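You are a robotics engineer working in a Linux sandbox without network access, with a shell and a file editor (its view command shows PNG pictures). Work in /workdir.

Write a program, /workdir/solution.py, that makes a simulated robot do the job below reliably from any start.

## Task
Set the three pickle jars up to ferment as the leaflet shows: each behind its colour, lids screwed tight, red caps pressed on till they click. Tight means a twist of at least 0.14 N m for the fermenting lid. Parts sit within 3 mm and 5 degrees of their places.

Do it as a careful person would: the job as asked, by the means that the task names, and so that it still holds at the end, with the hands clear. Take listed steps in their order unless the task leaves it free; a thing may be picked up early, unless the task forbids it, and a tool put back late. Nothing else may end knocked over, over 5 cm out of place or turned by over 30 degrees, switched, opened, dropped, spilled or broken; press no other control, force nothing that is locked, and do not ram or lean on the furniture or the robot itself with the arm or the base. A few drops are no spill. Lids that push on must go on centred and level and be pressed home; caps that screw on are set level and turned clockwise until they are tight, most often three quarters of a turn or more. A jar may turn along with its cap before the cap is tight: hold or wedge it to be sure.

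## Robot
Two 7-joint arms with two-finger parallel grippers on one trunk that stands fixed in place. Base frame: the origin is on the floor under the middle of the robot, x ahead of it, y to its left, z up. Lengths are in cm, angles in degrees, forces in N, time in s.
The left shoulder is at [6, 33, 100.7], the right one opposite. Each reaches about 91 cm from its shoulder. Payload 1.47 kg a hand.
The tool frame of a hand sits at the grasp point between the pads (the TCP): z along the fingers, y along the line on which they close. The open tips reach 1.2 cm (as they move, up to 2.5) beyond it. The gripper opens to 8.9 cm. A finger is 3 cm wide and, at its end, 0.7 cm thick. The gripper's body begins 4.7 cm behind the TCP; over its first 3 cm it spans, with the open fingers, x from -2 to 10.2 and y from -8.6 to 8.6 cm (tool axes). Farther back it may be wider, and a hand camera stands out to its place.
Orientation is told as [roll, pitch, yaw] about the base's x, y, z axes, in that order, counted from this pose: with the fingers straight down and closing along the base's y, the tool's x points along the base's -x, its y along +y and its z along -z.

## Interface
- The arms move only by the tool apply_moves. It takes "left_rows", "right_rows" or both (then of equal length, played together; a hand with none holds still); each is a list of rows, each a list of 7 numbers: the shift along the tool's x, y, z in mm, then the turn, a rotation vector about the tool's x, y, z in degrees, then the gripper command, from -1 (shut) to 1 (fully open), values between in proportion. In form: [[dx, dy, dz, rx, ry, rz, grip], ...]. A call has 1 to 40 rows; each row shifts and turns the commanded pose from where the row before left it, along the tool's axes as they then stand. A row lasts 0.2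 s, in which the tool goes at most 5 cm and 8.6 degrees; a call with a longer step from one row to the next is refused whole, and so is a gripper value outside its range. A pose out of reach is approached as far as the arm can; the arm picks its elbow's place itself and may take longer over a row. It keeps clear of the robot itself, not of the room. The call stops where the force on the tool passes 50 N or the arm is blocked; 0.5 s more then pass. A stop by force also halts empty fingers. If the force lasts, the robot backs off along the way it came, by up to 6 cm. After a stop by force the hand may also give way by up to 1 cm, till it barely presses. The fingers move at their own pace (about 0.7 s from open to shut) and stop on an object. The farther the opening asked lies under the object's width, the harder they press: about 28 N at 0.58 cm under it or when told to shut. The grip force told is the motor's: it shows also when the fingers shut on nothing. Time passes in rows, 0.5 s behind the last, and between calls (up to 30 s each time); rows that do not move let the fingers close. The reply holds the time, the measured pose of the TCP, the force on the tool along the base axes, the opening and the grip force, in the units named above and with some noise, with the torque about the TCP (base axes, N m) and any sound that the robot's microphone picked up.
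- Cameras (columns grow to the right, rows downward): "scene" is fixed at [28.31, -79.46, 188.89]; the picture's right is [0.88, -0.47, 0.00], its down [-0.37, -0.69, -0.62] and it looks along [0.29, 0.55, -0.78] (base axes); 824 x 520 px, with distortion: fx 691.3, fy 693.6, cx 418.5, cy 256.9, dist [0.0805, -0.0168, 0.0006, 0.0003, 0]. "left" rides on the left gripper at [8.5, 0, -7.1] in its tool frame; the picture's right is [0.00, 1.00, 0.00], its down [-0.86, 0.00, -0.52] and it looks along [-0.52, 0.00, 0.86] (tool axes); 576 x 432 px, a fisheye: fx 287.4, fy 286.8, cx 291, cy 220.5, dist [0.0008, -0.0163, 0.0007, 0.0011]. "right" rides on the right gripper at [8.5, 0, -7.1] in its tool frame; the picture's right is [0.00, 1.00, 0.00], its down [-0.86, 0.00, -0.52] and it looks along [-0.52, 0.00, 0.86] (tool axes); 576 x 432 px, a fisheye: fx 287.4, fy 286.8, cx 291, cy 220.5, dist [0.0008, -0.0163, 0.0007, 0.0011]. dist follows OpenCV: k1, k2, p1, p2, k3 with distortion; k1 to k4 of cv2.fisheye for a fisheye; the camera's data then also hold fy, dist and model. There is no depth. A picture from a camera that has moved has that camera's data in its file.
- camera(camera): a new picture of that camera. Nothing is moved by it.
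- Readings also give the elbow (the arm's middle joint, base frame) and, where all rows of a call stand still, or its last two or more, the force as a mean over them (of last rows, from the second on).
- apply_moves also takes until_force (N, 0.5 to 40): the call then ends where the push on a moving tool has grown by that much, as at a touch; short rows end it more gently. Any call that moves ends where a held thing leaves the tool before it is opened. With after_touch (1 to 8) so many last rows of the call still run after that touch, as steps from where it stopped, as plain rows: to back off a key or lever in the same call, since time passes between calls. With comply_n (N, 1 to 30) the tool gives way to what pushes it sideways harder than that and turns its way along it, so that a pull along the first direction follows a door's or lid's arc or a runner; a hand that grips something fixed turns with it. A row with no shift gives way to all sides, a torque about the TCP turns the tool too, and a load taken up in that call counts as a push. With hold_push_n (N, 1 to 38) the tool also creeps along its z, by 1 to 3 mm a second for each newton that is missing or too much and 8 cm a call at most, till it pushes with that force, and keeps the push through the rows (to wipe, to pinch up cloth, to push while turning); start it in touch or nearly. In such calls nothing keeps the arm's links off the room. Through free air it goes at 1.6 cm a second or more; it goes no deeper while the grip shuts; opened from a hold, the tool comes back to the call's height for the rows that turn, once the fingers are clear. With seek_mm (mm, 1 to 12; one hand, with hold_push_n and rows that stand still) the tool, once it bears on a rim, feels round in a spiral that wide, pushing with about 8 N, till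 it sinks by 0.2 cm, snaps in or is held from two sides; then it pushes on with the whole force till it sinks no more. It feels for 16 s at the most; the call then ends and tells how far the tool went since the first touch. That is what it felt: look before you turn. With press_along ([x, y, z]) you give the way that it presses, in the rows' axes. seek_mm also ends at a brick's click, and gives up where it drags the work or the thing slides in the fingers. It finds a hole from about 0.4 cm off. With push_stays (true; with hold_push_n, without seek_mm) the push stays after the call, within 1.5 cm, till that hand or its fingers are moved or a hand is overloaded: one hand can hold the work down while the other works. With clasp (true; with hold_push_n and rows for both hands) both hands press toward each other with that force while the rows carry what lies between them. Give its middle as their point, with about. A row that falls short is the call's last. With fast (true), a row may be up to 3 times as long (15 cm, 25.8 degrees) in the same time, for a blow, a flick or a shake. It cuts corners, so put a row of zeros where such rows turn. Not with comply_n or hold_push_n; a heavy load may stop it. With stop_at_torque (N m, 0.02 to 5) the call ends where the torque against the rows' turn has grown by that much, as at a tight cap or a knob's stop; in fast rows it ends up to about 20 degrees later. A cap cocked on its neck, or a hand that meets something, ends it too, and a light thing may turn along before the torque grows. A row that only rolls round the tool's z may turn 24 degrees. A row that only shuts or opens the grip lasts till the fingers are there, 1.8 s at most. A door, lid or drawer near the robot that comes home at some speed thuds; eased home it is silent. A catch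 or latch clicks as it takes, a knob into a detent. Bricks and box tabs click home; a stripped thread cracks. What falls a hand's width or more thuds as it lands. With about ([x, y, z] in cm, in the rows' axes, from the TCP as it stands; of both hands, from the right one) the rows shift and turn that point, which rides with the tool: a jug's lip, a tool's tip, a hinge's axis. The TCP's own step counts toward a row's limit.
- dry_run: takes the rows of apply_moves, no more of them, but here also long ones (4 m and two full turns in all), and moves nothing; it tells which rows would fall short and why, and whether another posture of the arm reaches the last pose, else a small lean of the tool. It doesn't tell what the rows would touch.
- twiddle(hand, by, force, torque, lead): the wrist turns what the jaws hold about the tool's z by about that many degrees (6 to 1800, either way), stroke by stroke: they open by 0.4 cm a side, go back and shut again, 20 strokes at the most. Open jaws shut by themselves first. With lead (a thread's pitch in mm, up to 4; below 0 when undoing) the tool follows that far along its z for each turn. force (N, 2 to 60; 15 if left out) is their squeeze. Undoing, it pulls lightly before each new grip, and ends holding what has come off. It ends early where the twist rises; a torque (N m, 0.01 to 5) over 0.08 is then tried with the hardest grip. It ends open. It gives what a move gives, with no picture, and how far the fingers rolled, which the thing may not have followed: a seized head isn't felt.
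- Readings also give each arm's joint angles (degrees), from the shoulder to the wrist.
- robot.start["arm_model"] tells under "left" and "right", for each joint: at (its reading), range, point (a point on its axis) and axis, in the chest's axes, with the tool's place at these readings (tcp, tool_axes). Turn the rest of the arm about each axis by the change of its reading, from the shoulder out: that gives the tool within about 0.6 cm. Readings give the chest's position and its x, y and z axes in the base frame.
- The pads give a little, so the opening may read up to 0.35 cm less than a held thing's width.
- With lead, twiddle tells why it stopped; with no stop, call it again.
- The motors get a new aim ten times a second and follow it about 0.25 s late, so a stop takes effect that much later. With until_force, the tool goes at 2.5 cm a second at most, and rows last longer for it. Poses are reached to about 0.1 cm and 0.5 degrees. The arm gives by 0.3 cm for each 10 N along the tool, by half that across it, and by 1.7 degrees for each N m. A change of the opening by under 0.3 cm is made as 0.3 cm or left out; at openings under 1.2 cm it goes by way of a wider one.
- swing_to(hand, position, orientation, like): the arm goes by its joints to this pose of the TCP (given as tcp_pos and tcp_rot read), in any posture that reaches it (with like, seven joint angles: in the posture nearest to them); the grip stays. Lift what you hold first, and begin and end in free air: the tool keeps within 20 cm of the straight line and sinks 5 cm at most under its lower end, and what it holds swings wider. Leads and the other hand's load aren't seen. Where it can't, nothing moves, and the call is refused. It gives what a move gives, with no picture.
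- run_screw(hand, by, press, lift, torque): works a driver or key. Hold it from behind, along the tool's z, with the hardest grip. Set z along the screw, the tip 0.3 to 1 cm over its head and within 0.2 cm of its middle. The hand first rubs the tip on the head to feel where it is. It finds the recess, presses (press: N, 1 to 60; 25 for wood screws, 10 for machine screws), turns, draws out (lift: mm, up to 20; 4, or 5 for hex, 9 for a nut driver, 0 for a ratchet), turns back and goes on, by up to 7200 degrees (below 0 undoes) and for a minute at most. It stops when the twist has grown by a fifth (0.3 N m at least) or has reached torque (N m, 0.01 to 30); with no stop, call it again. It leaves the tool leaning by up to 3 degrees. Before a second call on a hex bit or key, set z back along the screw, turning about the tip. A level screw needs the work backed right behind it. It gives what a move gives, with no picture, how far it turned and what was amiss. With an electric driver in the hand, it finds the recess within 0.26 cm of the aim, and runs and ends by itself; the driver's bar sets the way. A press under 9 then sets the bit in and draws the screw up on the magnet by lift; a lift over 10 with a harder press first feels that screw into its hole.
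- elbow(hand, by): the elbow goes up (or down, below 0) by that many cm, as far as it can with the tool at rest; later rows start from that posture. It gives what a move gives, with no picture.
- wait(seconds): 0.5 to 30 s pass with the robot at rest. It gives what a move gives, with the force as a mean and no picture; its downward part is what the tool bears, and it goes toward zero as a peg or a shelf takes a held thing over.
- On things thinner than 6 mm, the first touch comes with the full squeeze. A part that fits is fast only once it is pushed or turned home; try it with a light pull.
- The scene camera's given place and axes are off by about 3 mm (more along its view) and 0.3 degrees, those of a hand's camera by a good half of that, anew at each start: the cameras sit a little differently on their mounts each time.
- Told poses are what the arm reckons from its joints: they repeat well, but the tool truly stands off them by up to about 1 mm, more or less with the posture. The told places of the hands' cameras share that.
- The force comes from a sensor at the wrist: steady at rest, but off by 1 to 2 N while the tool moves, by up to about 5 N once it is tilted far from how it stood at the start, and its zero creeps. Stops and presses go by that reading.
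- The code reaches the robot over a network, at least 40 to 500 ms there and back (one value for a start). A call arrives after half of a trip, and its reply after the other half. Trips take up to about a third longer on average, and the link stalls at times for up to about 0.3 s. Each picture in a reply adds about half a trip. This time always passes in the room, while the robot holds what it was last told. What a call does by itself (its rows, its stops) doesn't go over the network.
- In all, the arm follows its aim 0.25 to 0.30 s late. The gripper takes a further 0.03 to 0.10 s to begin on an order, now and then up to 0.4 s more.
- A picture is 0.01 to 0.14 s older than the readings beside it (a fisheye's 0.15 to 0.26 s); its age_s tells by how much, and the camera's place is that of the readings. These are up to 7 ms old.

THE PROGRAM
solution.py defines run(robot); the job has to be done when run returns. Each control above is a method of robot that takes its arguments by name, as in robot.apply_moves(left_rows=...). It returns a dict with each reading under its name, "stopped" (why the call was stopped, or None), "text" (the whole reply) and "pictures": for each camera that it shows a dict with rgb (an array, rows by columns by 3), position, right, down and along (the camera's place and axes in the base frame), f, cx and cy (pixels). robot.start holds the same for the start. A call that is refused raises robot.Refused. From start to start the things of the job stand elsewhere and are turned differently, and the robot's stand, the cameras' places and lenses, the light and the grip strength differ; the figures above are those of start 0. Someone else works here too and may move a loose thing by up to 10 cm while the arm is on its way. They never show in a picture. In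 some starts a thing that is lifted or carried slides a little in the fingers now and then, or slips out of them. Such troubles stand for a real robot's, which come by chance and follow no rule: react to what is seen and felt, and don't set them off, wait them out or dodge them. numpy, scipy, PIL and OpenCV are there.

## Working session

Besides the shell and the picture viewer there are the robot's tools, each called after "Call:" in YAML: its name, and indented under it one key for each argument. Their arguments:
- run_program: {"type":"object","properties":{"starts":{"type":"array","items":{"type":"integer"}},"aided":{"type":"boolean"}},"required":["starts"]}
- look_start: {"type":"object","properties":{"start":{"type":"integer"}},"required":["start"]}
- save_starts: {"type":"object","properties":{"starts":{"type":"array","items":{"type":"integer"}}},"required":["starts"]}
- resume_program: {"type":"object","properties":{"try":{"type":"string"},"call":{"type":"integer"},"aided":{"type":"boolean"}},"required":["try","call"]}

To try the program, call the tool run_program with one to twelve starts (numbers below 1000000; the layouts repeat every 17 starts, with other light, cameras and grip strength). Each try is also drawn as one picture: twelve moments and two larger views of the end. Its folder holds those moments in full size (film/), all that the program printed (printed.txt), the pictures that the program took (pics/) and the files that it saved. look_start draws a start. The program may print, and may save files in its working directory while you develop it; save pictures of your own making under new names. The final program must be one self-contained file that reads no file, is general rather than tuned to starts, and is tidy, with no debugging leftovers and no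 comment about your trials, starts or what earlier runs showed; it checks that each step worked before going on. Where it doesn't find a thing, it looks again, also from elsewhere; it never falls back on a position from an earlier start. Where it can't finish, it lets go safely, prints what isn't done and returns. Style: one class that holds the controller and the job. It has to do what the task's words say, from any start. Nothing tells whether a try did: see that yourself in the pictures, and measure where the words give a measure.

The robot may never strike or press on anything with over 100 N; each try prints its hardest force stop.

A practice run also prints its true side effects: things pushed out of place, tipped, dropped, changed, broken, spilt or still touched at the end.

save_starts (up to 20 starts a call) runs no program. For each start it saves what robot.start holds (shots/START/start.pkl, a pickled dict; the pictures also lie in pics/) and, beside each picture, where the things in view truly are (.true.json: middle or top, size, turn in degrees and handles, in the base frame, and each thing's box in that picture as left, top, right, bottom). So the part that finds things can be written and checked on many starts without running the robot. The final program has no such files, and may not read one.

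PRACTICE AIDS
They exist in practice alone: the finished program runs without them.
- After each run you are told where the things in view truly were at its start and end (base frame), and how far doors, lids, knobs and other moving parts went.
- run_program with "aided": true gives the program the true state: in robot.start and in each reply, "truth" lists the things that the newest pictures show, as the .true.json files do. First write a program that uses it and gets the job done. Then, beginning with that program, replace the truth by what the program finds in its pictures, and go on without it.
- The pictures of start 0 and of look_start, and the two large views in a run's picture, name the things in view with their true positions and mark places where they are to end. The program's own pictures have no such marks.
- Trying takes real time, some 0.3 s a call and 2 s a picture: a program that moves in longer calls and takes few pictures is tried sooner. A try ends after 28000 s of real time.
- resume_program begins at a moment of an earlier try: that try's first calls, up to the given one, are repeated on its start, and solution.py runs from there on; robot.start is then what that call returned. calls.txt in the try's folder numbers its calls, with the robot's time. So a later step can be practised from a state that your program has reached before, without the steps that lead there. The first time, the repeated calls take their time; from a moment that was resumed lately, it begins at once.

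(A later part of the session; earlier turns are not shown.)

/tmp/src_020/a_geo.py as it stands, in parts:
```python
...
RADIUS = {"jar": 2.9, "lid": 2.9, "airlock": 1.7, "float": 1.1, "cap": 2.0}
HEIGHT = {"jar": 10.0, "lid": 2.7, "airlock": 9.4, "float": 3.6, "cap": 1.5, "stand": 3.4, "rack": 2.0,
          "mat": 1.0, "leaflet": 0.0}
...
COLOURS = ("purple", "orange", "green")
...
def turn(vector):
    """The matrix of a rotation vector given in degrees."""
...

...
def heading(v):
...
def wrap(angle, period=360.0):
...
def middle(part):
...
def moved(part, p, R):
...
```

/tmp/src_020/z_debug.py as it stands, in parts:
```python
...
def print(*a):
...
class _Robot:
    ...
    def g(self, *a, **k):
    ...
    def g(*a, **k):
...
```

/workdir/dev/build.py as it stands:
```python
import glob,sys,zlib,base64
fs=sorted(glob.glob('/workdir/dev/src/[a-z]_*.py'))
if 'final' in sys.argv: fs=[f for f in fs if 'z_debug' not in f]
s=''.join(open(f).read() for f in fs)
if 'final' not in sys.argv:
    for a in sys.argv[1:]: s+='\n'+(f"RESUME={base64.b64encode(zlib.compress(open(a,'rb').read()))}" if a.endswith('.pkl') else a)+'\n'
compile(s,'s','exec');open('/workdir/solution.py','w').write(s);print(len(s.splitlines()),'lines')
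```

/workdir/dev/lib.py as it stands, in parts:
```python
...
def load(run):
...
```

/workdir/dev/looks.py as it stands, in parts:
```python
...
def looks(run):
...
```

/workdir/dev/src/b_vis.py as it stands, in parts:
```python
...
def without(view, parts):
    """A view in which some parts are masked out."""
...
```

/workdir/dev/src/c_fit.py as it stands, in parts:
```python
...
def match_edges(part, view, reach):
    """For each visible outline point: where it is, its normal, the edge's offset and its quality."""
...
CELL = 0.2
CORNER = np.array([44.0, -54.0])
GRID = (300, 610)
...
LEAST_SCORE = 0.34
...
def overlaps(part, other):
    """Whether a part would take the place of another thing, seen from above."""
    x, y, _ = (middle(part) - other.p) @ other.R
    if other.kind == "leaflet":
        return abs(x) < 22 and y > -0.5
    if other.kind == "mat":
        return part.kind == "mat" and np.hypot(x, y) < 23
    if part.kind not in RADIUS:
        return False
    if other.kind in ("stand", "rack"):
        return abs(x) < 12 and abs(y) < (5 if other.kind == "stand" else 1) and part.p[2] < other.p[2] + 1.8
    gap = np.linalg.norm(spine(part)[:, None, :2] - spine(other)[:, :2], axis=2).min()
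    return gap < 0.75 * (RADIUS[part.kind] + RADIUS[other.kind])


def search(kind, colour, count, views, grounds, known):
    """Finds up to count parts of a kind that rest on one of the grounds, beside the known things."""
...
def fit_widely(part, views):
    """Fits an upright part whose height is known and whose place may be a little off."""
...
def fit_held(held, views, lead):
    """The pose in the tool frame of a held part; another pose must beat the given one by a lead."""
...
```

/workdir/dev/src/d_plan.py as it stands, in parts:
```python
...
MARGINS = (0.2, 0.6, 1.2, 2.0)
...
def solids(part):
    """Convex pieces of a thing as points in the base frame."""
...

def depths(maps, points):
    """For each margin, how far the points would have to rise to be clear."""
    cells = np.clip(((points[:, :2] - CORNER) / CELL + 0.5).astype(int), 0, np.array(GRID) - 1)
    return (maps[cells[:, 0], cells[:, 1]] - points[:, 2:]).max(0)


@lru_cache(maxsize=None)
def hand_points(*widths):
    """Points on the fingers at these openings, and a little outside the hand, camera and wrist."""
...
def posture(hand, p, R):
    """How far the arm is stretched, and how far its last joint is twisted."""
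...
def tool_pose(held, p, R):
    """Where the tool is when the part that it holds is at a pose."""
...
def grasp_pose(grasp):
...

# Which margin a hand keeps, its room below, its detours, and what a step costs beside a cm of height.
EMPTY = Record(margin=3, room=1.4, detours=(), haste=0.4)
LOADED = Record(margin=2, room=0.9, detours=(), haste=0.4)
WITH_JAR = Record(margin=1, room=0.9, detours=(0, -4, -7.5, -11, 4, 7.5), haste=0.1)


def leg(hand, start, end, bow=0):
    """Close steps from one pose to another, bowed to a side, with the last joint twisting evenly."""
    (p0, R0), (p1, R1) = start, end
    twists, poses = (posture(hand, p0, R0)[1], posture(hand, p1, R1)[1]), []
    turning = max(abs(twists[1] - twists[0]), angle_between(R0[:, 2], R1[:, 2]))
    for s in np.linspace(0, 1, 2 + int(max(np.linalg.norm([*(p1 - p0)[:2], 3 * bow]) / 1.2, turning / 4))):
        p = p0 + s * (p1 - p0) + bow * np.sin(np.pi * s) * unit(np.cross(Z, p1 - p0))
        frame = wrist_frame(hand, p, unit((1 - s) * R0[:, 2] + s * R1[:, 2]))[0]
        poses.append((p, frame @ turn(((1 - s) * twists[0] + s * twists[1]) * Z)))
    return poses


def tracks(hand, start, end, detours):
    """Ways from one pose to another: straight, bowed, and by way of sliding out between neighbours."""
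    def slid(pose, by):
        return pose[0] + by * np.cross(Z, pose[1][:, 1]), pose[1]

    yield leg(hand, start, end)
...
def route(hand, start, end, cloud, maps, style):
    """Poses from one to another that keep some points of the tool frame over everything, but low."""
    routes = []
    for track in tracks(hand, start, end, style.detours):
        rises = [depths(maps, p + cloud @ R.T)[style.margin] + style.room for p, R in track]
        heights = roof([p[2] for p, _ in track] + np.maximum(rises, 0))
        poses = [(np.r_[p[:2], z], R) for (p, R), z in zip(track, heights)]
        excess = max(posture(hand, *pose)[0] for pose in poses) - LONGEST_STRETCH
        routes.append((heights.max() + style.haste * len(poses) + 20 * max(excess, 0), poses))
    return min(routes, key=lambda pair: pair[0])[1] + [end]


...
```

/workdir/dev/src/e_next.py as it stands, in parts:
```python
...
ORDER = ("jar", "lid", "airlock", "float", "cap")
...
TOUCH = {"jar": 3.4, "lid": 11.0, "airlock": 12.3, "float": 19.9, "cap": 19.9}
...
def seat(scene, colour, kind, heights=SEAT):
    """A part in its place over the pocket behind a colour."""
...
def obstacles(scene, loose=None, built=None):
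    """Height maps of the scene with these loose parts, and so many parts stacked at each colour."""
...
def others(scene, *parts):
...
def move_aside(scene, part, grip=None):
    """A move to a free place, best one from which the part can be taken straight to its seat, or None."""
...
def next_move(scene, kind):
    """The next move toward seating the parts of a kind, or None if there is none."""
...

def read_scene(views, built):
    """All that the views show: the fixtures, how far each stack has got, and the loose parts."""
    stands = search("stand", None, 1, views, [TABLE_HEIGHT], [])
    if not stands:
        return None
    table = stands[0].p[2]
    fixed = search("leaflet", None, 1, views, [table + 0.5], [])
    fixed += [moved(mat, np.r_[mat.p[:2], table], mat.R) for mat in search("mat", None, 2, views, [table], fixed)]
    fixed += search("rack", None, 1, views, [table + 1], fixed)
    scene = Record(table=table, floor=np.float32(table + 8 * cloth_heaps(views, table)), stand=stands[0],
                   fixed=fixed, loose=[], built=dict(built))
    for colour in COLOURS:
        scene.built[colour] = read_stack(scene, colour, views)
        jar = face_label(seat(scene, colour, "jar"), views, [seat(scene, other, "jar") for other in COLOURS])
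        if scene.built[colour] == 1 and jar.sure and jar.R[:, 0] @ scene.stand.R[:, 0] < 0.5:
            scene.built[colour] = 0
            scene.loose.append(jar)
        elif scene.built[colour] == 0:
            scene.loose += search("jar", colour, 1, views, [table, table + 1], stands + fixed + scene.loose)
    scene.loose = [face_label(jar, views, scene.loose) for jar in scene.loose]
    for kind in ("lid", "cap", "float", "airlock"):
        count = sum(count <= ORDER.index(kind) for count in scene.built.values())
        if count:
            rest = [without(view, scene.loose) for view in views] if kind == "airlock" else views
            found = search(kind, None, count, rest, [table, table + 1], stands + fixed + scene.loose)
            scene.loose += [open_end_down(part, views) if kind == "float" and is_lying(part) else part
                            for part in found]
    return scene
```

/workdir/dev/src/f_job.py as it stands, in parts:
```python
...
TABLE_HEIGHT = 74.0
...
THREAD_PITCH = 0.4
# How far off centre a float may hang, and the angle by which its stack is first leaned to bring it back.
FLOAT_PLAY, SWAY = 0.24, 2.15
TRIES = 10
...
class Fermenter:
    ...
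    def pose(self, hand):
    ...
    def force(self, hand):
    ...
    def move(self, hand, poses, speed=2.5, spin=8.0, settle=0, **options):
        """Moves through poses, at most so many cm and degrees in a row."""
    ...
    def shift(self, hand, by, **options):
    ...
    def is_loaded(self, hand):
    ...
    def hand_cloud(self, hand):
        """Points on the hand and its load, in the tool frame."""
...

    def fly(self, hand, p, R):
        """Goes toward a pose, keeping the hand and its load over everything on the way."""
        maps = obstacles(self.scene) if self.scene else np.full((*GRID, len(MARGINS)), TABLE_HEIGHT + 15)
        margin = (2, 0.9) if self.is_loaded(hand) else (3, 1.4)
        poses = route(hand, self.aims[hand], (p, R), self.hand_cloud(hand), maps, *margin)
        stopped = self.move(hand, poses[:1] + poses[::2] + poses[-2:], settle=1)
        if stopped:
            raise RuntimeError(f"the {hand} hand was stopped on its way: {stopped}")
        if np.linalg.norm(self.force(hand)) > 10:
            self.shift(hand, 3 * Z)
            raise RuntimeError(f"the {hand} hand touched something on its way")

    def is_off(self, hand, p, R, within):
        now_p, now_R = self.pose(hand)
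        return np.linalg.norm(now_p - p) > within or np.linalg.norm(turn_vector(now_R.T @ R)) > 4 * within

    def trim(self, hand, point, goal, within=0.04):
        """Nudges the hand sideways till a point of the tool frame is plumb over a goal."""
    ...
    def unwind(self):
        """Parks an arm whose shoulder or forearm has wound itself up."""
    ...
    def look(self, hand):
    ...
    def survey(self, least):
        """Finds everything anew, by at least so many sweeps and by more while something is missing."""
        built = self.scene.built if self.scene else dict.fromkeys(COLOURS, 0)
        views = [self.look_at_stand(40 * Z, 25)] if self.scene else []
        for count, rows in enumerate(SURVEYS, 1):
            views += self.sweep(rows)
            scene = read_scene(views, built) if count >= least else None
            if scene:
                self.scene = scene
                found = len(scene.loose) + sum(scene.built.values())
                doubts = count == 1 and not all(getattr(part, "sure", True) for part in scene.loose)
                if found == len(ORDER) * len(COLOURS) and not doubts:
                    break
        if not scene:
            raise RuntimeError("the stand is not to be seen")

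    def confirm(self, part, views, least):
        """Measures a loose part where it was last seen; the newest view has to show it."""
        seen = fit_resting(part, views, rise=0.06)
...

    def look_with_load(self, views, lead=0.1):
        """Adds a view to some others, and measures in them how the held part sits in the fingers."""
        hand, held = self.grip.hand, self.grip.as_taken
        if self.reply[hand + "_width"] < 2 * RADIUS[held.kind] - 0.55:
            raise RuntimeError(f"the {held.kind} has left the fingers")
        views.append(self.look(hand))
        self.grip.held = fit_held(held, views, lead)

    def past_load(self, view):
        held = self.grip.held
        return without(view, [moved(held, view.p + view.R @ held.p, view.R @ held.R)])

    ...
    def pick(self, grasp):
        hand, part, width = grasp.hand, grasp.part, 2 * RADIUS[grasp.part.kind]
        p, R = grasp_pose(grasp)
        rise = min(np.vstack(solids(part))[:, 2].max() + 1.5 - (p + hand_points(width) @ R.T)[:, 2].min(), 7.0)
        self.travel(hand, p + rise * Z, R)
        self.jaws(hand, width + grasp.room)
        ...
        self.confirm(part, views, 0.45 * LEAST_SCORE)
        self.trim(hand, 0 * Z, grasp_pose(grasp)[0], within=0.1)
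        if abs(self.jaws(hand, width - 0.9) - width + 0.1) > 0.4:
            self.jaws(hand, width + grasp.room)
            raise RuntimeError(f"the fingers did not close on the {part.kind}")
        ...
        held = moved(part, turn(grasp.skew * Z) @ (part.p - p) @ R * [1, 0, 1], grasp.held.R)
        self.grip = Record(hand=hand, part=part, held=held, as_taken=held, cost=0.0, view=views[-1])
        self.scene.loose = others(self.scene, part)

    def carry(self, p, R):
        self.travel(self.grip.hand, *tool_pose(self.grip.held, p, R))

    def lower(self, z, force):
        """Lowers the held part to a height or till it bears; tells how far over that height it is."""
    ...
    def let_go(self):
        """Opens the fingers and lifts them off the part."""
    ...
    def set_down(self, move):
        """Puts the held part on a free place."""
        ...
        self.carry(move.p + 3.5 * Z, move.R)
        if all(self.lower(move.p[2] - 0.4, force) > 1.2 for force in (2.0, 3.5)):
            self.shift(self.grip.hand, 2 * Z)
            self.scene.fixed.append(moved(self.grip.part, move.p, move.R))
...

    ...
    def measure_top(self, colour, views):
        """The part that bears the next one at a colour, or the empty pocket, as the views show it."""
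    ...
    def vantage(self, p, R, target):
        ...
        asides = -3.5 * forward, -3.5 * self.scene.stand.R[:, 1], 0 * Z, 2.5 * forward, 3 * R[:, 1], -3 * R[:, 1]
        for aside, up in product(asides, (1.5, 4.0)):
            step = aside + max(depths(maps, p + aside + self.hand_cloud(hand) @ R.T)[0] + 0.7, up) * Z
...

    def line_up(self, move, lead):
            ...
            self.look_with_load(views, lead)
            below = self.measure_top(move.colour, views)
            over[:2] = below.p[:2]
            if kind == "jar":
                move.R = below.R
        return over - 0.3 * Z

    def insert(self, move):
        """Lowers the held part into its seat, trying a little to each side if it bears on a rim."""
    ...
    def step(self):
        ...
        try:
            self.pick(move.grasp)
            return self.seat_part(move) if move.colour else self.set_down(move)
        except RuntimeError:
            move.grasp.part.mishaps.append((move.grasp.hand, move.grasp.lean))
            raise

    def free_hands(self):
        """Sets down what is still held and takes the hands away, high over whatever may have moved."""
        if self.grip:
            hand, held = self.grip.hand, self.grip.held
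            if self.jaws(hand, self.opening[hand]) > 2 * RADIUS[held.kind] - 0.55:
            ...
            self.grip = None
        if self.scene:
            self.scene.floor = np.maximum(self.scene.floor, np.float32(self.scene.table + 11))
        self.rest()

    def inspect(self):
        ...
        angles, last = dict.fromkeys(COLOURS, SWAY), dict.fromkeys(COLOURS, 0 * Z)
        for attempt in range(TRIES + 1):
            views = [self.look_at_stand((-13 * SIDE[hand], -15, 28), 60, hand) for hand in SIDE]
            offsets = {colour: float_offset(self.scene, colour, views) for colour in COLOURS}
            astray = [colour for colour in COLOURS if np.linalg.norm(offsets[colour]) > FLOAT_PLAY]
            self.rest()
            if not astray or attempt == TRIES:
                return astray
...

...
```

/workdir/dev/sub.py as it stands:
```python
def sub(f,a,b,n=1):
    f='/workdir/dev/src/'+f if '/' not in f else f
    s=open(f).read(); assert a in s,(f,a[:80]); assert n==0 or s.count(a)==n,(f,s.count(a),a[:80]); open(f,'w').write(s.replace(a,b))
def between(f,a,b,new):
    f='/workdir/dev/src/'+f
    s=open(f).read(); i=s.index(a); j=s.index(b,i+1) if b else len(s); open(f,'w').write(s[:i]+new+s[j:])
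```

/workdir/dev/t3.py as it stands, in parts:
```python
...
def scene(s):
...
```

View /workdir/dev/a.png

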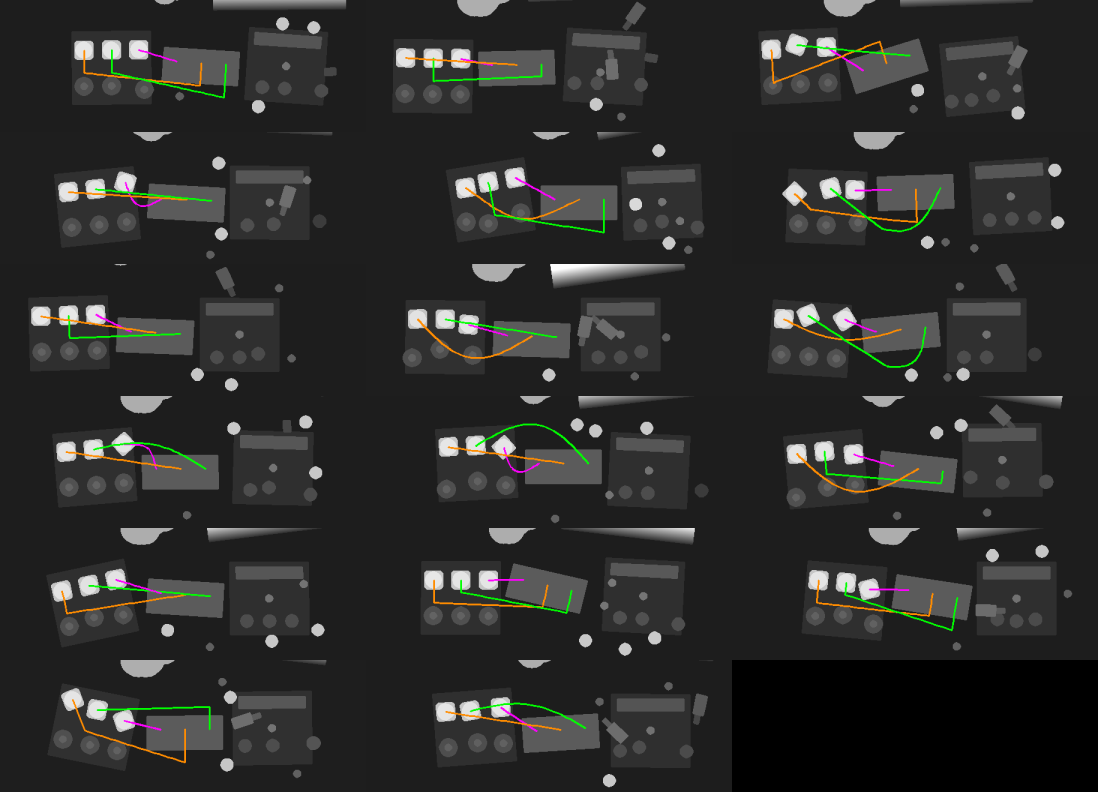

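```bash
cd /workdir; export OMP_NUM_THREADS=1 OPENBLAS_NUM_THREADS=1; cat > /tmp/t.py <<'EOF'
import sys,time; sys.path.insert(0,'dev')
from lib import *
for s in sys.argv[1:]:
    sc=pickle.load(open(f'runs/025_start{s}/scene.pkl','rb'))
    while min(sc.built.values())==0:
        m=next_move(sc,'jar');p=m.grasp.part;g=m.grasp;sc.loose=others(sc,p)
        if p.kind=='jar' and p.colour!='purple':
            goal=seat(sc,m.colour,'jar',TOUCH).p+Z if m.colour else m.p+4*Z
            cloud=np.vstack([hand_points(5.8),*solids(g.held)]);maps=obstacles(sc)
            a,b=grasp_pose(g),tool_pose(g.held,goal,m.R)
            print(s,p.colour,'fwd',np.cross(Z,a[1][:,1]),np.cross(Z,b[1][:,1]))
            T=list(tracks(g.hand,a,b,(-7.5,-11,7.5)))[5:]
            print(' '.join(f"{k}:{max((q+R@g.held.p)[2]+depths(maps,q+cloud@R.T)[1]+.9-sc.table for q,R in t):.0f}/s{max(posture(g.hand,*q)[0] for q in t):.0f}" for k,t in zip(product((-7.5,-11,7.5),repeat=2),T)))
        if m.colour: sc.built[m.colour]+=1
        else: q=moved(p,m.p,m.R);q.settled=True;sc.loose.append(q)
EOF
python3 /tmp/t.py 205 207 210
```

```text
205 green fwd [ 1.   -0.01  0.  ] [ 1.    0.02 -0.  ]
(-7.5, -7.5):5/s59 (-7.5, -11):5/s59 (-7.5, 7.5):12/s66 (-11, -7.5):5/s59 (-11, -11):5/s59 (-11, 7.5):12/s66 (7.5, -7.5):12/s64 (7.5, -11):12/s64 (7.5, 7.5):4/s66
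205 orange fwd [ 0.01  1.   -0.  ] [-0.02  1.    0.  ]
(-7.5, -7.5):12/s63 (-7.5, -11):12/s65 (-7.5, 7.5):12/s62 (-11, -7.5):12/s63 (-11, -11):12/s65 (-11, 7.5):12/s62 (7.5, -7.5):12/s64 (7.5, -11):12/s65 (7.5, 7.5):12/s64
207 orange fwd [ 0.11 -0.99  0.  ] [-0.05 -1.    0.  ]
(-7.5, -7.5):12/s62 (-7.5, -11):12/s62 (-7.5, 7.5):12/s64 (-11, -7.5):12/s63 (-11, -11):12/s63 (-11, 7.5):12/s64 (7.5, -7.5):12/s61 (7.5, -11):12/s61 (7.5, 7.5):12/s64
207 green fwd [ 0.1 -1.   0. ] [-0.05 -1.    0.  ]
(-7.5, -7.5):12/s62 (-7.5, -11):12/s62 (-7.5, 7.5):12/s64 (-11, -7.5):12/s62 (-11, -11):12/s62 (-11, 7.5):12/s64 (7.5, -7.5):12/s62 (7.5, -11):12/s62 (7.5, 7.5):12/s64
210 green fwd [ 1.    0.04 -0.  ] [ 1.   -0.05  0.  ]
(-7.5, -7.5):5/s59 (-7.5, -11):5/s59 (-7.5, 7.5):12/s65 (-11, -7.5):5/s59 (-11, -11):5/s59 (-11, 7.5):5/s65 (7.5, -7.5):12/s67 (7.5, -11):12/s67 (7.5, 7.5):12/s67
210 orange fwd [-0.03  1.    0.  ] [ 0.05  1.   -0.  ]
(-7.5, -7.5):12/s63 (-7.5, -11):12/s65 (-7.5, 7.5):12/s63 (-11, -7.5):12/s63 (-11, -11):12/s65 (-11, 7.5):12/s63 (7.5, -7.5):12/s65 (7.5, -11):12/s65 (7.5, 7.5):12/s65
```

```bash
cd /workdir; cat > /tmp/e1.py <<'EOF'
import sys; sys.path.insert(0,'dev')
from sub import *
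sub('d_plan.py','''        return pose[0] + by * np.cross(Z, pose[1][:, 1]), pose[1]
''','''        return pose[0] + by * turn(wrap(heading(pose[1][:, 1]), 90) * Z)[:, 0], pose[1]
''')
sub('d_plan.py','(0, -4, -7.5, -11, 4, 7.5)','(0, -4, -7.5, -9.5, -13, 4, 8)')
EOF
python3 /tmp/e1.py; export OMP_NUM_THREADS=1 OPENBLAS_NUM_THREADS=1;timeout 560 python3 dev/t16.py $(cat dev/layouts.txt) | cut -c10- | sed 's/ h 1.9\// /g; s/ [0-9.]*s;/;/g'
```

```text
204 pl8 4.4 L14 s60; ol16 4.7 L54 s59; gl24 4.7 L55 s61;
205 gl8 4.7 L47 s59; pl0 4.4 L11 s60; ol8 4.7 L54 s62;
206 pl8 4.4 L15 s60; ol16 4.6 L55 s61; gl16 12.0 L45 s62;
207 pl8 4.4 L18 s61; ol8 4.6 L56 s61; gl24 10.4 L56 s62;
208 pl16 4.4 L15 s59; ol24 5.5 L59 s62; gl32 4.7 L57 s60;
209 pl16 4.4 L13 s61; ol8 4.9 L64 s63; gl8 4.7 L22 s57; gl32 h 0.9/4.8 L31 s63;
210 gl8 4.7 L45 s59; pl8 4.4 L13 s59; ol16 4.7 L56 s63;
211 gl0 4.7 L51 s61; ol16 4.7 L45 s62; pl0 4.4 L14 s59;
212 pl8 4.4 L12 s59; ol0 4.7 L60 s63; gl8 4.4 L32 s59; gl16 h 0.9/4.7 L29 s61;
213 pl16 4.6 L16 s62; gl8 4.4 L39 s62; ol0 4.8 L56 s62;
214 pl8 4.5 L18 s62; gl24 4.4 L44 s63; ol16 4.6 L56 s63;
215 gl8 4.7 L49 s60; ol0 4.7 L47 s61; pl0 4.4 L14 s60;
114 ol8 4.6 L48 s59; gl24 10.3 L58 s62; pl8 4.4 L16 s61;
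115 pl8 4.4 L12 s61; ol16 4.7 L52 s58; gl16 4.4 L47 s60;
133 pl0 4.4 L14 s63; ol16 4.6 L53 s58; gl16 4.4 L51 s61;
117 pl0 4.4 L13 s59; ol16 10.2 L62 s60; gl42 4.4 L46 s58;
118 pl8 4.4 L15 s60; gl24 4.4 L40 s64; ol8 4.7 L59 s62;
```

View /workdir/dev/a.png

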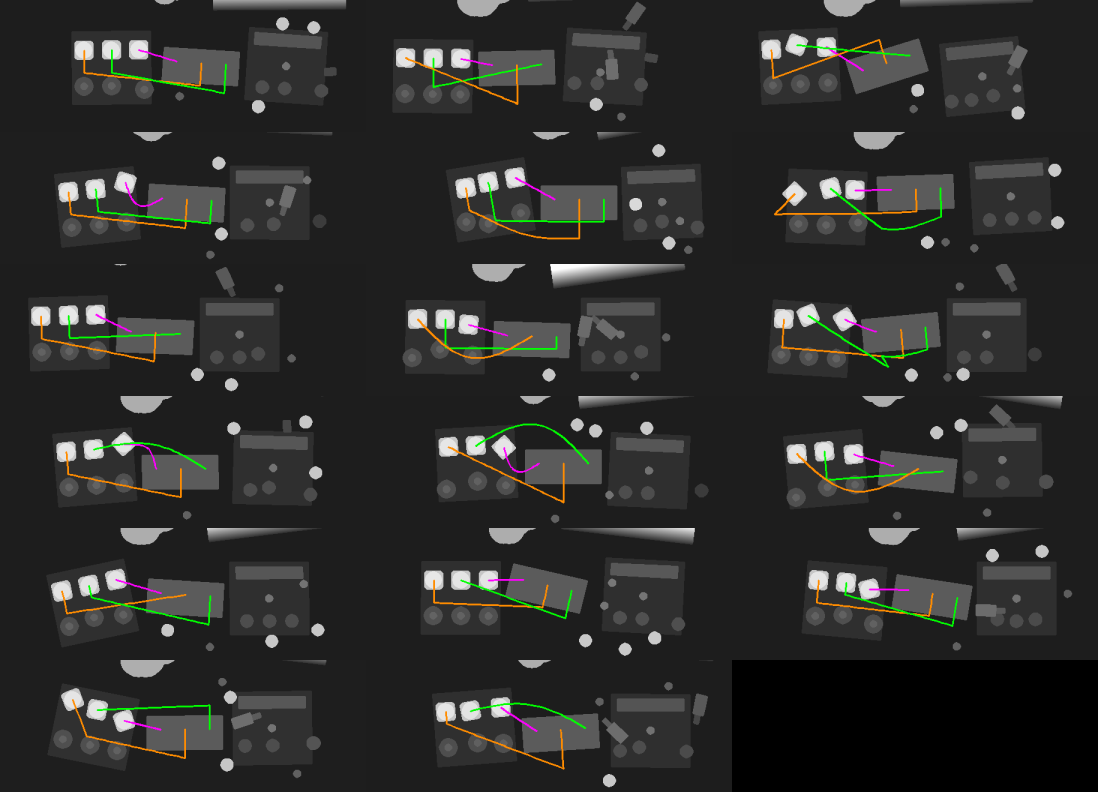

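```bash
cd /workdir; export OMP_NUM_THREADS=1 OPENBLAS_NUM_THREADS=1; cat > /tmp/t.py <<'EOF'
import sys,re; sys.path.insert(0,'dev')
from looks import *
for run in [os.path.basename(r) for r in sorted(glob.glob('runs/025*'))]:
    view,L=looks(run);o=run[9:]
    for i,l in enumerate(L):
        if l[1].kind=='stand' and len(l[2])==2:
            v=without(view(l[2][-1]),[L[i-1][1]]);s=l[1]
            r=fit_widely(moved(s,s.p+[.2,-.2,0],s.R),[v]);sc=Record(stand=s)
            c=min(COLOURS,key=lambda c:np.linalg.norm(seat(sc,c,'jar').p-v.p))
            n=len(match_edges(r,v,2)[0])
            o+=f" | {c[0]} {r.score:.2f} n{n} {(seat(Record(stand=r),c,'jar').p-seat(sc,c,'jar').p)[:2]*10}"
    print(o)
EOF
python3 /tmp/t.py
```

```text
204 | p 0.88 n128 [0.34 0.02] | g 0.59 n95 [-0.5  -0.24]
205 | g 0.88 n154 [-0.12  0.1 ] | p 0.71 n164 [ 0.01 -0.02] | o 0.39 n113 [-0.22 -0.04]
206 | p 0.87 n152 [0.08 0.02] | o 0.60 n103 [-0.03  0.23] | g 0.80 n28 [ 0.38 -0.12]
207 | p 0.78 n31 [ 0.1  -0.07] | o 0.87 n109 [0.02 0.14] | g 0.65 n11 [0.11 0.44]
208 | p 0.87 n160 [ 0.11 -0.02] | o 0.85 n93 [0.23 0.14] | g 0.34 n114 [-0.14 -0.42]
209 | p 0.82 n136 [0.14 0.27] | o 0.61 n129 [-0.17 -0.06] | g 0.60 n8 [-0.02 -0.08]
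210 | g 0.87 n153 [ 0.08 -0.31]
211 | g 0.80 n36 [0.03 0.07] | o 0.83 n99 [ 0.04 -0.07] | p 0.76 n35 [-0.11 -0.2 ]
212 | p 0.86 n152 [-0.11  0.09] | o 0.86 n116 [0.12 0.03] | g 0.71 n16 [0.08 0.05]
213 | p 0.86 n148 [-0.02 -0.08] | g 0.64 n155 [0.06 0.26] | o 0.41 n117 [-0.09  0.1 ]
214 | p 0.81 n33 [-0.06  0.18] | g 0.66 n125 [-0.31 -0.25] | o 0.44 n109 [-0.07 -0.18]
215 | g 0.85 n154 [ 0.07 -0.16] | o 0.42 n117 [ 0.13 -0.19] | p 0.79 n34 [ 0.04 -0.07]
```

```bash
cd /workdir; cat > /tmp/e1.py <<'EOF'
import sys; sys.path.insert(0,'dev')
from sub import *
between('d_plan.py','def depths(','@lru_cache','''def below(maps, points):
    """For each point and each margin, the height of what lies under it."""
    cells = np.clip(((points[:, :2] - CORNER) / CELL + 0.5).astype(int), 0, np.array(GRID) - 1)
    return maps[cells[:, 0], cells[:, 1]]


def depths(maps, points):
    """For each margin, how far the points would have to rise to be clear."""
    return (below(maps, points) - points[:, 2:]).max(0)


''')
between('d_plan.py','# Which margin a hand keeps','def leg(','''# The margin and the room below that a hand keeps, its detours, and what a step and a step over uneven
# ground cost beside a cm of height. Glass is carried low, round tall things rather than over them.
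EMPTY = Record(margin=3, room=1.4, detours=(), step=0.4, uneven=0.0)
LOADED = Record(margin=2, room=0.9, detours=(), step=0.4, uneven=0.0)
WITH_JAR = Record(margin=1, room=0.9, detours=(0, -4, -7.5, -9.5, -13, 4, 8), step=0.06, uneven=0.12)


''')
sub('d_plan.py','''    routes = []
    for track''','''    levels, routes = cloud @ start[1][2], []
    sole = cloud[levels < levels.min() + 0.8]
    for track''')
sub('d_plan.py','''        routes.append((heights.max() + style.haste * len(poses) + 20 * max(excess, 0), poses))
''','''        steps = sum(style.step + style.uneven * (np.ptp(below(maps, p + sole @ R.T)[:, 0]) > 1.3) for p, R in poses)
        routes.append((heights.max() + steps + 20 * max(excess, 0), poses))
''')
between('f_job.py','    def fly(','    def is_off(','''    def fly(self, hand, p, R):
        """Goes toward a pose, keeping the hand and its load over everything; with a jar, slowly and by feel."""
        maps = obstacles(self.scene) if self.scene else np.full((*GRID, len(MARGINS)), TABLE_HEIGHT + 15)
        style = EMPTY if not self.is_loaded(hand) else WITH_JAR if self.grip.held.kind == "jar" else LOADED
        poses = route(hand, self.aims[hand], (p, R), self.hand_cloud(hand), maps, style)
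        if style is WITH_JAR:
            stopped = self.move(hand, poses, settle=1, until_force=3.0)
        else:
            stopped = self.move(hand, poses[:1] + poses[::2] + poses[-2:], settle=1)
        if stopped:
            raise RuntimeError(f"the {hand} hand was stopped on its way: {stopped}")
        if np.linalg.norm(self.force(hand)) > 10:
            self.shift(hand, 3 * Z)
            raise RuntimeError(f"the {hand} hand touched something on its way")

''')
between('f_job.py','    def look_with_load(','    def past_load(','''    def still_holds(self):
        """Whether the opening, and for a jar its weight, show that the part hangs in the fingers."""
        hand, kind = self.grip.hand, self.grip.held.kind
        borne = kind != "jar" or self.grip.tare - self.force(hand)[2] > 1.8
        return borne and self.reply[hand + "_width"] > 2 * RADIUS[kind] - 0.55

    def look_with_load(self, views, lead=0.1):
        """Adds a view to some others, and measures in them how the held part sits in the fingers."""
        if not self.still_holds():
            raise RuntimeError(f"the {self.grip.held.kind} has slipped")
        views.append(self.look(self.grip.hand))
        self.grip.held = fit_held(self.grip.as_taken, views, lead)

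''')
sub('f_job.py','''        self.trim(hand, 0 * Z, grasp_pose(grasp)[0], within=0.1)
''','''        self.trim(hand, 0 * Z, grasp_pose(grasp)[0], within=0.1)
        tare = self.force(hand)[2]
''')
sub('f_job.py','cost=0.0, view=views[-1])','cost=0.0, view=views[-1], tare=tare)')
sub('f_job.py','''    def carry(self, p, R):
''','''    def lift(self, by):
        """Raises the hand a little and tells whether its part came along."""
        self.shift(self.grip.hand, by * Z, speed=0.5, settle=2)
        return self.still_holds()

    def carry(self, p, R):
''')
sub('f_job.py','''        if all(self.lower(move.p[2] - 0.4, force) > 1.2 for force in (2.0, 3.5)):
''','''        slack = 1.2 if self.grip.held.score > LEAST_SCORE else 3.5
        if all(self.lower(move.p[2] - 0.4, force) > slack for force in (2.0, 3.5)):
''')
sub('f_job.py','for aside, up in product(asides, (1.5, 4.0)):','for aside, up in product(asides, (0.0, 2.5) if target.kind == "stand" else (1.5, 4.0)):')
sub('f_job.py','''            below = self.measure_top(move.colour, views)
            over[:2] = below.p[:2]
            if kind == "jar":
                move.R = below.R
''','''            top = self.measure_top(move.colour, views)
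            over[:2] = top.p[:2]
            if kind == "jar":
                move.R = top.R
        if self.grip.held.score < 0.15:
            raise RuntimeError(f"the {kind} has shifted in the fingers")
''')
sub('f_job.py','''            self.pick(move.grasp)
''','''            self.pick(move.grasp)
            if not self.lift(0.9):
                raise RuntimeError(f"the {move.grasp.part.kind} did not come up")
''')
between('f_job.py','''        if self.grip:
            hand, held = self.grip.hand''','''        if self.scene:
            self.scene.floor''','''        if self.grip and self.lift(1.5):
            self.look_with_load([], lead=0.15)
            self.unwind()
            self.set_down(move_aside(self.scene, self.grip.part, self.grip) or self.grip.part)
        elif self.grip:
            self.let_go()
''')
sub('f_job.py','''        if not scene:
            raise RuntimeError("the stand is not to be seen")
''','''        if not scene:
            raise RuntimeError("the stand is not to be seen")
        if not all(scene.built[colour] or colour in [part.colour for part in scene.loose] for colour in COLOURS):
            raise RuntimeError("a jar is not to be seen")
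''')
sub('f_job.py','np.linalg.norm(offsets[colour]) > FLOAT_PLAY]','np.linalg.norm(offsets[colour]) > play]')
sub('f_job.py','''        for attempt in range(TRIES + 1):
            views = [self.look_at''','''        for play in FLOAT_PLAY:
            views = [self.look_at''')
sub('f_job.py','if not astray or attempt == TRIES:','if not astray or play == FLOAT_PLAY[-1]:')
sub('f_job.py','''# How far off centre a float may hang, and the angle by which its stack is first leaned to bring it back.
FLOAT_PLAY, SWAY = 0.24, 2.15''','''# How far off centre a float may hang at each check, and the angle by which its stack is first leaned.
FLOAT_PLAY, SWAY = np.linspace(0.25, 0.3, 11), 2.15''')
sub('e_next.py','''            scene.loose += search("jar", colour, 1, views, [table, table + 1], stands + fixed + scene.loose)''','''            scene.loose += search("jar", colour, 1, views, grounds, stands + fixed + scene.loose)''')
EOF
python3 /tmp/e1.py; grep -n "table + 1\]" dev/src/*; W=200 dev/log.sh 020_start115 | grep -n -A3 "PRINT" | cut -c1-150 | head -30; grep -A22 "^SCENE" runs/020_start115/log.txt | grep "^    cap"
```

```text
dev/src/e_next.py:214:    fixed += search("rack", None, 1, views, [table + 1], fixed)
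dev/src/e_next.py:230:            found = search(kind, None, count, rest, [table, table + 1], stands + fixed + scene.loose)
163:PRINT Trouble: the left hand was stopped on its way: stopped in row 9 (left hand): the held thing left the tool; the commanded pose is now the mea
164-SCENE [453 458 460 462 464 466 468 472 474 476 478 480 482] {'purple': 5 'orange': 4 'green': 5} 
165-PICK cap [62.74 -17.55 75.9] left lean 24 cost 1.8
166- fr #485 cap [62.67 -17.56 75.89] sc .79 ERR [.07 -.06 .19] tyaw -73.0 moved [-.07 -. -.01]
--
169:PRINT Trouble: the left hand was stopped on its way: stopped in row 6 (left hand): the held thing left the tool; the commanded pose is now the mea
170-SCENE [496 500 502 504 506 508 510 514 516 519 521 523 525 529 531 533 535 537 539 541 543 545 549 551 554 556 558 560 562 564 566] {'purple': 5 '
171-PICK cap [63.09 -16.41 75.92] left lean 24 cost 1.8
172- fr #571 cap [63.02 -16.42 75.91] sc .78 ERR [.02 -.02 .21] tyaw -81.0 moved [-.06 -. -.01]
--
185:PRINT All three jars are set up.
186-END cpu 80.763098963
    cap [ 60.06 -36.2   75.9 ] 0.79   
    cap [ 61.84 -24.19  75.91] 0.78   
    cap [ 62.23 -16.71  75.92] 0.76   
    cap [ 62.74 -17.55  75.9 ] 0.75  
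    cap [ 63.09 -16.41  75.92] 0.79  
```

```bash
cd /workdir; cat > /tmp/e1.py <<'EOF'
import sys; sys.path.insert(0,'dev')
from sub import *
sub('e_next.py','''def read_scene(views, built):''','''def find_loose(scene, kind, colour, count, views):
    """Up to count more parts of a kind on the table and the mats, or else on top of the stand or the rack."""
    known = [scene.stand] + scene.fixed + scene.loose
    found = search(kind, colour, count, views, [scene.table, scene.table + 1], known)
    if len(found) < count:
        shelves = [thing for thing in known if thing.kind in ("stand", "rack")]
        found += [part for part in search(kind, colour, count - len(found), views, [scene.table + 3.3], known + found)
                  if any(overlaps(moved(part, part.p - 4 * Z, part.R), shelf) for shelf in shelves)]
    return found


def read_scene(views, built):''')
sub('e_next.py','search("jar", colour, 1, views, grounds, stands + fixed + scene.loose)','find_loose(scene, "jar", colour, 1, views)')
sub('e_next.py','''            found = search(kind, None, count, rest, [table, table + 1], stands + fixed + scene.loose)
''','')
sub('e_next.py','''                            for part in found]
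''','''                            for part in find_loose(scene, kind, None, count, rest)]
''')
EOF
python3 /tmp/e1.py; export OMP_NUM_THREADS=1 OPENBLAS_NUM_THREADS=1; cat > dev/t17.py <<'EOF'
# ghosts found when one more part of each kind is searched
import sys,re; sys.path.insert(0,'dev')
from looks import *
from multiprocessing import Pool
cv2.setNumThreads(1)
def one(run):
    view,L=looks(run);o=''
    S=[eval(m) for m in re.findall(r'SCENE (\[.*?\])',open(f'runs/{run}/log.txt').read())]
    F=sorted(glob.glob(f'runs/{run}/scene*.pkl'),key=lambda f:int('0'+re.search(r'scene(\d*)',f)[1]))
    ns,f=S[-1],F[-1];sc=pickle.load(open(f,'rb'));V=[view(n) for n in ns]
    for kind in ORDER[1:]:
        for p in find_loose(sc,kind,None,1,[without(v,sc.loose) for v in V] if kind=='airlock' else V): o+=f" {kind} {middle(p)} {p.score:.2f}"
    return f"{run} {len(ns)} {list(sc.built.values())} {o}"
for o in Pool(2).imap(one,[os.path.basename(r) for a in sys.argv[1:] for r in sorted(glob.glob('runs/'+a+'*'))]): print(o)
EOF
timeout 570 python3 dev/t17.py 025_start20[5-9] 025_start21[1-5] 020_start115 020_start120 016_start104 016_start110
```

```text
025_start205 13 [4, 4, 4] 
025_start206 12 [0, 0, 0] 
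025_start207 13 [3, 2, 3] 
025_start208 31 [0, 0, 0] 
025_start209 12 [0, 0, 0] 
025_start211 12 [0, 0, 0] 
025_start212 13 [3, 3, 3] 
025_start213 12 [0, 0, 0] 
025_start214 12 [0, 0, 0] 
025_start215 12 [0, 0, 0] 
020_start115 31 [5, 4, 5]  float [66.81  1.7  77.39] 0.39
020_start120 31 [3, 2, 2] 
016_start104 31 [0, 0, 0] 
016_start110 13 [4, 4, 4]  float [66.46  1.95 77.19] 0.49
```

```bash
cd /workdir; cat > /tmp/e1.py <<'EOF'
import sys; sys.path.insert(0,'dev')
from sub import *
sub('c_fit.py','''        return abs(x) < 12 and abs(y) < (5 if other.kind == "stand" else 1) and part.p[2] < other.p[2] + 1.8
''','''        sunk = np.vstack(solids(part))[:, 2].min() < other.p[2] + HEIGHT[other.kind] - 0.6
        return sunk and abs(x) < 12 and abs(y) < (5 if other.kind == "stand" else 1)
''')
EOF
python3 /tmp/e1.py; export OMP_NUM_THREADS=1 OPENBLAS_NUM_THREADS=1; timeout 570 python3 dev/t17.py 020_start115 016_start110; timeout 400 python3 dev/t16.py $(cat dev/layouts.txt) | cut -c10- | sed 's/ h 1.9\// /g; s/ [0-9.]*s;/;/g' | paste - -; python3 dev/build.py STATES=1
```

```text
020_start115 31 [5, 4, 5] 
016_start110 13 [4, 4, 4] 
204 pl8 4.4 L14 s60; ol16 4.7 L60 s59; gl24 4.6 L57 s61;	205 gl8 4.7 L47 s59; pl0 4.4 L11 s60; ol8 4.7 L54 s62;
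206 pl8 4.4 L15 s60; ol16 4.6 L55 s61; gl16 11.9 L48 s63;	207 pl8 4.4 L18 s61; ol8 4.6 L60 s61; gl24 11.9 L46 s62;
208 pl16 4.4 L15 s59; ol24 5.5 L59 s62; gl32 4.7 L63 s60;	209 pl16 4.4 L13 s61; ol8 4.9 L64 s63; gl8 4.3 L30 s61; gl32 h 0.9/4.8 L31 s63;
210 gl8 4.7 L45 s59; pl8 4.4 L13 s59; ol16 4.7 L55 s63;	211 gl0 4.7 L51 s61; ol16 4.7 L45 s62; pl0 4.4 L18 s63;
212 pl8 4.4 L16 s59; ol0 4.7 L60 s63; gl8 4.4 L32 s59; gl16 h 0.9/6.0 L22 s61;	213 pl16 4.7 L22 s61; gl8 4.4 L39 s62; ol0 4.7 L56 s62;
214 pl8 4.6 L14 s62; gl24 4.4 L44 s63; ol16 4.6 L56 s63;	215 gl8 4.7 L49 s60; ol0 4.7 L61 s61; pl0 4.4 L14 s60;
114 ol8 4.6 L48 s59; gl24 10.3 L63 s62; pl8 4.4 L16 s61;	115 pl8 4.4 L12 s61; ol16 4.7 L57 s58; gl16 4.4 L51 s60;
133 pl0 4.4 L14 s63; ol16 4.6 L59 s58; gl16 4.7 L55 s61;	117 pl0 4.4 L17 s59; ol16 11.9 L54 s63; gl42 4.4 L49 s58;
118 pl8 4.4 L15 s60; gl24 4.4 L40 s64; ol8 4.7 L59 s62;	
1784 lines
```

Call:
run_program:
  starts: [204,208,210]

```text
start 204: the program ran to its end; ended at 1215 s after 560 calls; force stops 0; side effects: none; picture: runs/026_start204/film.png
truly, at the start (base frame, cm): jar stand middle [70.0, 0.9, 75.7], turned -93.0 degrees; red cabbage jar middle [75.6, 21.5, 80.0], turned -89.0 degrees; airlock middle [56.6, -18.3, 78.7], turned -41.0 degrees; airlock float middle [79.6, 4.5, 75.8], turned -83.0 degrees; carrot jar middle [75.4, 39.9, 80.0], turned -89.0 degrees; airlock middle [84.2, -26.4, 78.7], turned 172.0 degrees; airlock float middle [70.1, -27.6, 76.8], turned -94.0 degrees; gherkin jar middle [75.5, 30.7, 80.0], turned -89.0 degrees; airlock middle [83.0, -36.7, 78.7], turned -30.0 degrees; airlock float middle [68.2, -42.4, 75.0], turned -178.0 degrees; fermenting lid middle [63.4, 39.8, 76.3], turned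 -89.0 degrees; dust cap middle [63.1, -19.6, 75.7], turned -94.0 degrees; fermenting lid middle [63.5, 30.6, 76.3], turned -89.0 degrees; dust cap middle [62.6, -27.1, 75.7], turned -94.0 degrees; fermenting lid middle [62.3, 19.7, 76.3], turned -163.0 degrees; dust cap middle [61.8, -39.4, 75.7], turned -78.0 degrees
truly, at the end (base frame, cm): jar stand middle [70.0, 0.9, 75.7], turned -93.0 degrees; red cabbage jar middle [71.7, 9.0, 80.0], turned -96.0 degrees; airlock middle [70.7, -7.4, 89.2], turned -26.0 degrees; airlock float middle [71.5, 9.1, 90.8], turned -84.0 degrees; carrot jar middle [71.2, 0.8, 80.0], turned -96.0 degrees; airlock middle [71.7, 9.0, 89.2], turned 158.0 degrees; airlock float middle [70.6, -7.4, 90.8], turned -78.0 degrees; gherkin jar middle [70.7, -7.4, 80.0], turned -96.0 degrees; airlock middle [71.2, 0.8, 89.2], turned -30.0 degrees; airlock float middle [71.1, 0.8, 90.8], turned -150.0 degrees; fermenting lid middle [71.2, 0.8, 85.0], turned -152.0 degrees; dust cap middle [71.7, 9.0, 93.5], turned -63.0 degrees; fermenting lid middle [71.7, 9.0, 85.0], turned -77.0 degrees; dust cap middle [71.2, 0.8, 93.5], turned -35.0 degrees; fermenting lid middle [70.7, -7.4, 85.0], turned -150.0 degrees; dust cap middle [70.7, -7.4, 93.5], turned -63.0 degrees
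Trouble: the float is not where it was
All three jars are set up.

start 208: the program ran to its end; ended at 1302 s after 587 calls; force stops 0; side effects: none; picture: runs/026_start208/film.png
truly, at the start (base frame, cm): jar stand middle [68.5, -3.0, 75.7], turned -90.0 degrees; red cabbage jar middle [76.9, 18.2, 80.0], turned -81.0 degrees; airlock middle [79.5, -1.5, 78.7], turned 12.0 degrees; airlock float middle [62.4, -36.7, 76.8], turned -95.0 degrees; carrot jar middle [73.4, 34.7, 80.0], turned 99.0 degrees; airlock middle [55.1, -33.1, 78.7], turned 60.0 degrees; airlock float middle [68.7, -30.8, 76.8], turned -88.0 degrees; gherkin jar middle [75.4, 27.3, 80.0], turned -81.0 degrees; airlock middle [85.9, -29.6, 78.7], turned -164.0 degrees; airlock float middle [52.8, -39.6, 75.8], turned 137.0 degrees; fermenting lid middle [62.1, 34.5, 76.3], turned -81.0 degrees; dust cap middle [60.9, -23.6, 75.7], turned -88.0 degrees; fermenting lid middle [61.6, 27.1, 76.3], turned 101.0 degrees; dust cap middle [62.3, -30.7, 75.7], turned -13.0 degrees; fermenting lid middle [65.0, 16.3, 76.3], turned -81.0 degrees; dust cap middle [60.3, -42.5, 75.7], turned -118.0 degrees
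truly, at the end (base frame, cm): jar stand middle [68.6, -3.0, 75.7], turned -90.0 degrees; red cabbage jar middle [69.8, 5.3, 80.0], turned -92.0 degrees; airlock middle [69.7, -11.1, 89.2], turned -8.0 degrees; airlock float middle [69.7, -3.0, 90.8], turned -68.0 degrees; carrot jar middle [69.8, -3.0, 80.0], turned -93.0 degrees; airlock middle [69.7, -3.0, 89.2], turned 90.0 degrees; airlock float middle [70.1, 5.4, 90.8], turned -45.0 degrees; gherkin jar middle [69.7, -11.2, 80.0], turned -93.0 degrees; airlock middle [69.8, 5.3, 89.2], turned 172.0 degrees; airlock float middle [69.8, -11.0, 90.8], turned 172.0 degrees; fermenting lid middle [69.8, 5.3, 85.0], turned 158.0 degrees; dust cap middle [69.8, 5.3, 93.5], turned -67.0 degrees; fermenting lid middle [69.7, -11.2, 85.0], turned 55.0 degrees; dust cap middle [69.7, -11.1, 93.5], turned 30.0 degrees; fermenting lid middle [69.8, -3.0, 85.0], turned -84.0 degrees; dust cap middle [69.7, -3.0, 93.5], turned -73.0 degrees
All three jars are set up.

start 210: the program ran to its end; ended at 1109 s after 517 calls; force stops 0; side effects: none; picture: runs/026_start210/film.png
truly, at the start (base frame, cm): jar stand middle [68.0, 16.2, 75.7], turned -92.0 degrees; red cabbage jar middle [75.2, 35.9, 80.0], turned -88.0 degrees; airlock middle [85.9, -7.8, 75.7], turned -62.0 degrees; airlock float middle [60.6, -29.4, 75.8], turned 75.0 degrees; carrot jar middle [74.7, 54.2, 80.0], turned -88.0 degrees; airlock middle [51.9, -9.3, 78.7], turned 76.0 degrees; airlock float middle [68.5, -12.0, 76.8], turned -90.0 degrees; gherkin jar middle [74.9, 45.1, 80.0], turned -88.0 degrees; airlock middle [55.2, 2.1, 78.7], turned -67.0 degrees; airlock float middle [84.0, -25.2, 75.8], turned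 -157.0 degrees; fermenting lid middle [62.7, 53.9, 76.3], turned -88.0 degrees; dust cap middle [61.0, -4.5, 75.7], turned -90.0 degrees; fermenting lid middle [62.9, 44.7, 76.3], turned -88.0 degrees; dust cap middle [61.0, -12.0, 75.7], turned -90.0 degrees; fermenting lid middle [63.2, 35.5, 76.3], turned -88.0 degrees; dust cap middle [62.1, -18.2, 75.7], turned -36.0 degrees
truly, at the end (base frame, cm): jar stand middle [68.0, 16.2, 75.7], turned -93.0 degrees; red cabbage jar middle [69.6, 24.3, 80.0], turned -95.0 degrees; airlock middle [68.8, 8.0, 89.2], turned -135.0 degrees; airlock float middle [68.5, 7.9, 90.8], turned 97.0 degrees; carrot jar middle [69.2, 16.2, 80.0], turned -95.0 degrees; airlock middle [69.5, 24.3, 89.2], turned 105.0 degrees; airlock float middle [69.7, 24.3, 90.8], turned -76.0 degrees; gherkin jar middle [68.8, 8.0, 80.0], turned -94.0 degrees; airlock middle [69.2, 16.2, 89.2], turned -51.0 degrees; airlock float middle [69.3, 16.1, 90.8], turned -117.0 degrees; fermenting lid middle [69.6, 24.3, 85.0], turned -166.0 degrees; dust cap middle [69.2, 16.2, 93.5], turned -60.0 degrees; fermenting lid middle [69.2, 16.2, 85.0], turned 164.0 degrees; dust cap middle [69.5, 24.3, 93.5], turned -45.0 degrees; fermenting lid middle [68.8, 8.0, 85.0], turned 150.0 degrees; dust cap middle [68.8, 8.0, 93.5], turned -7.0 degrees
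All three jars are set up.
```

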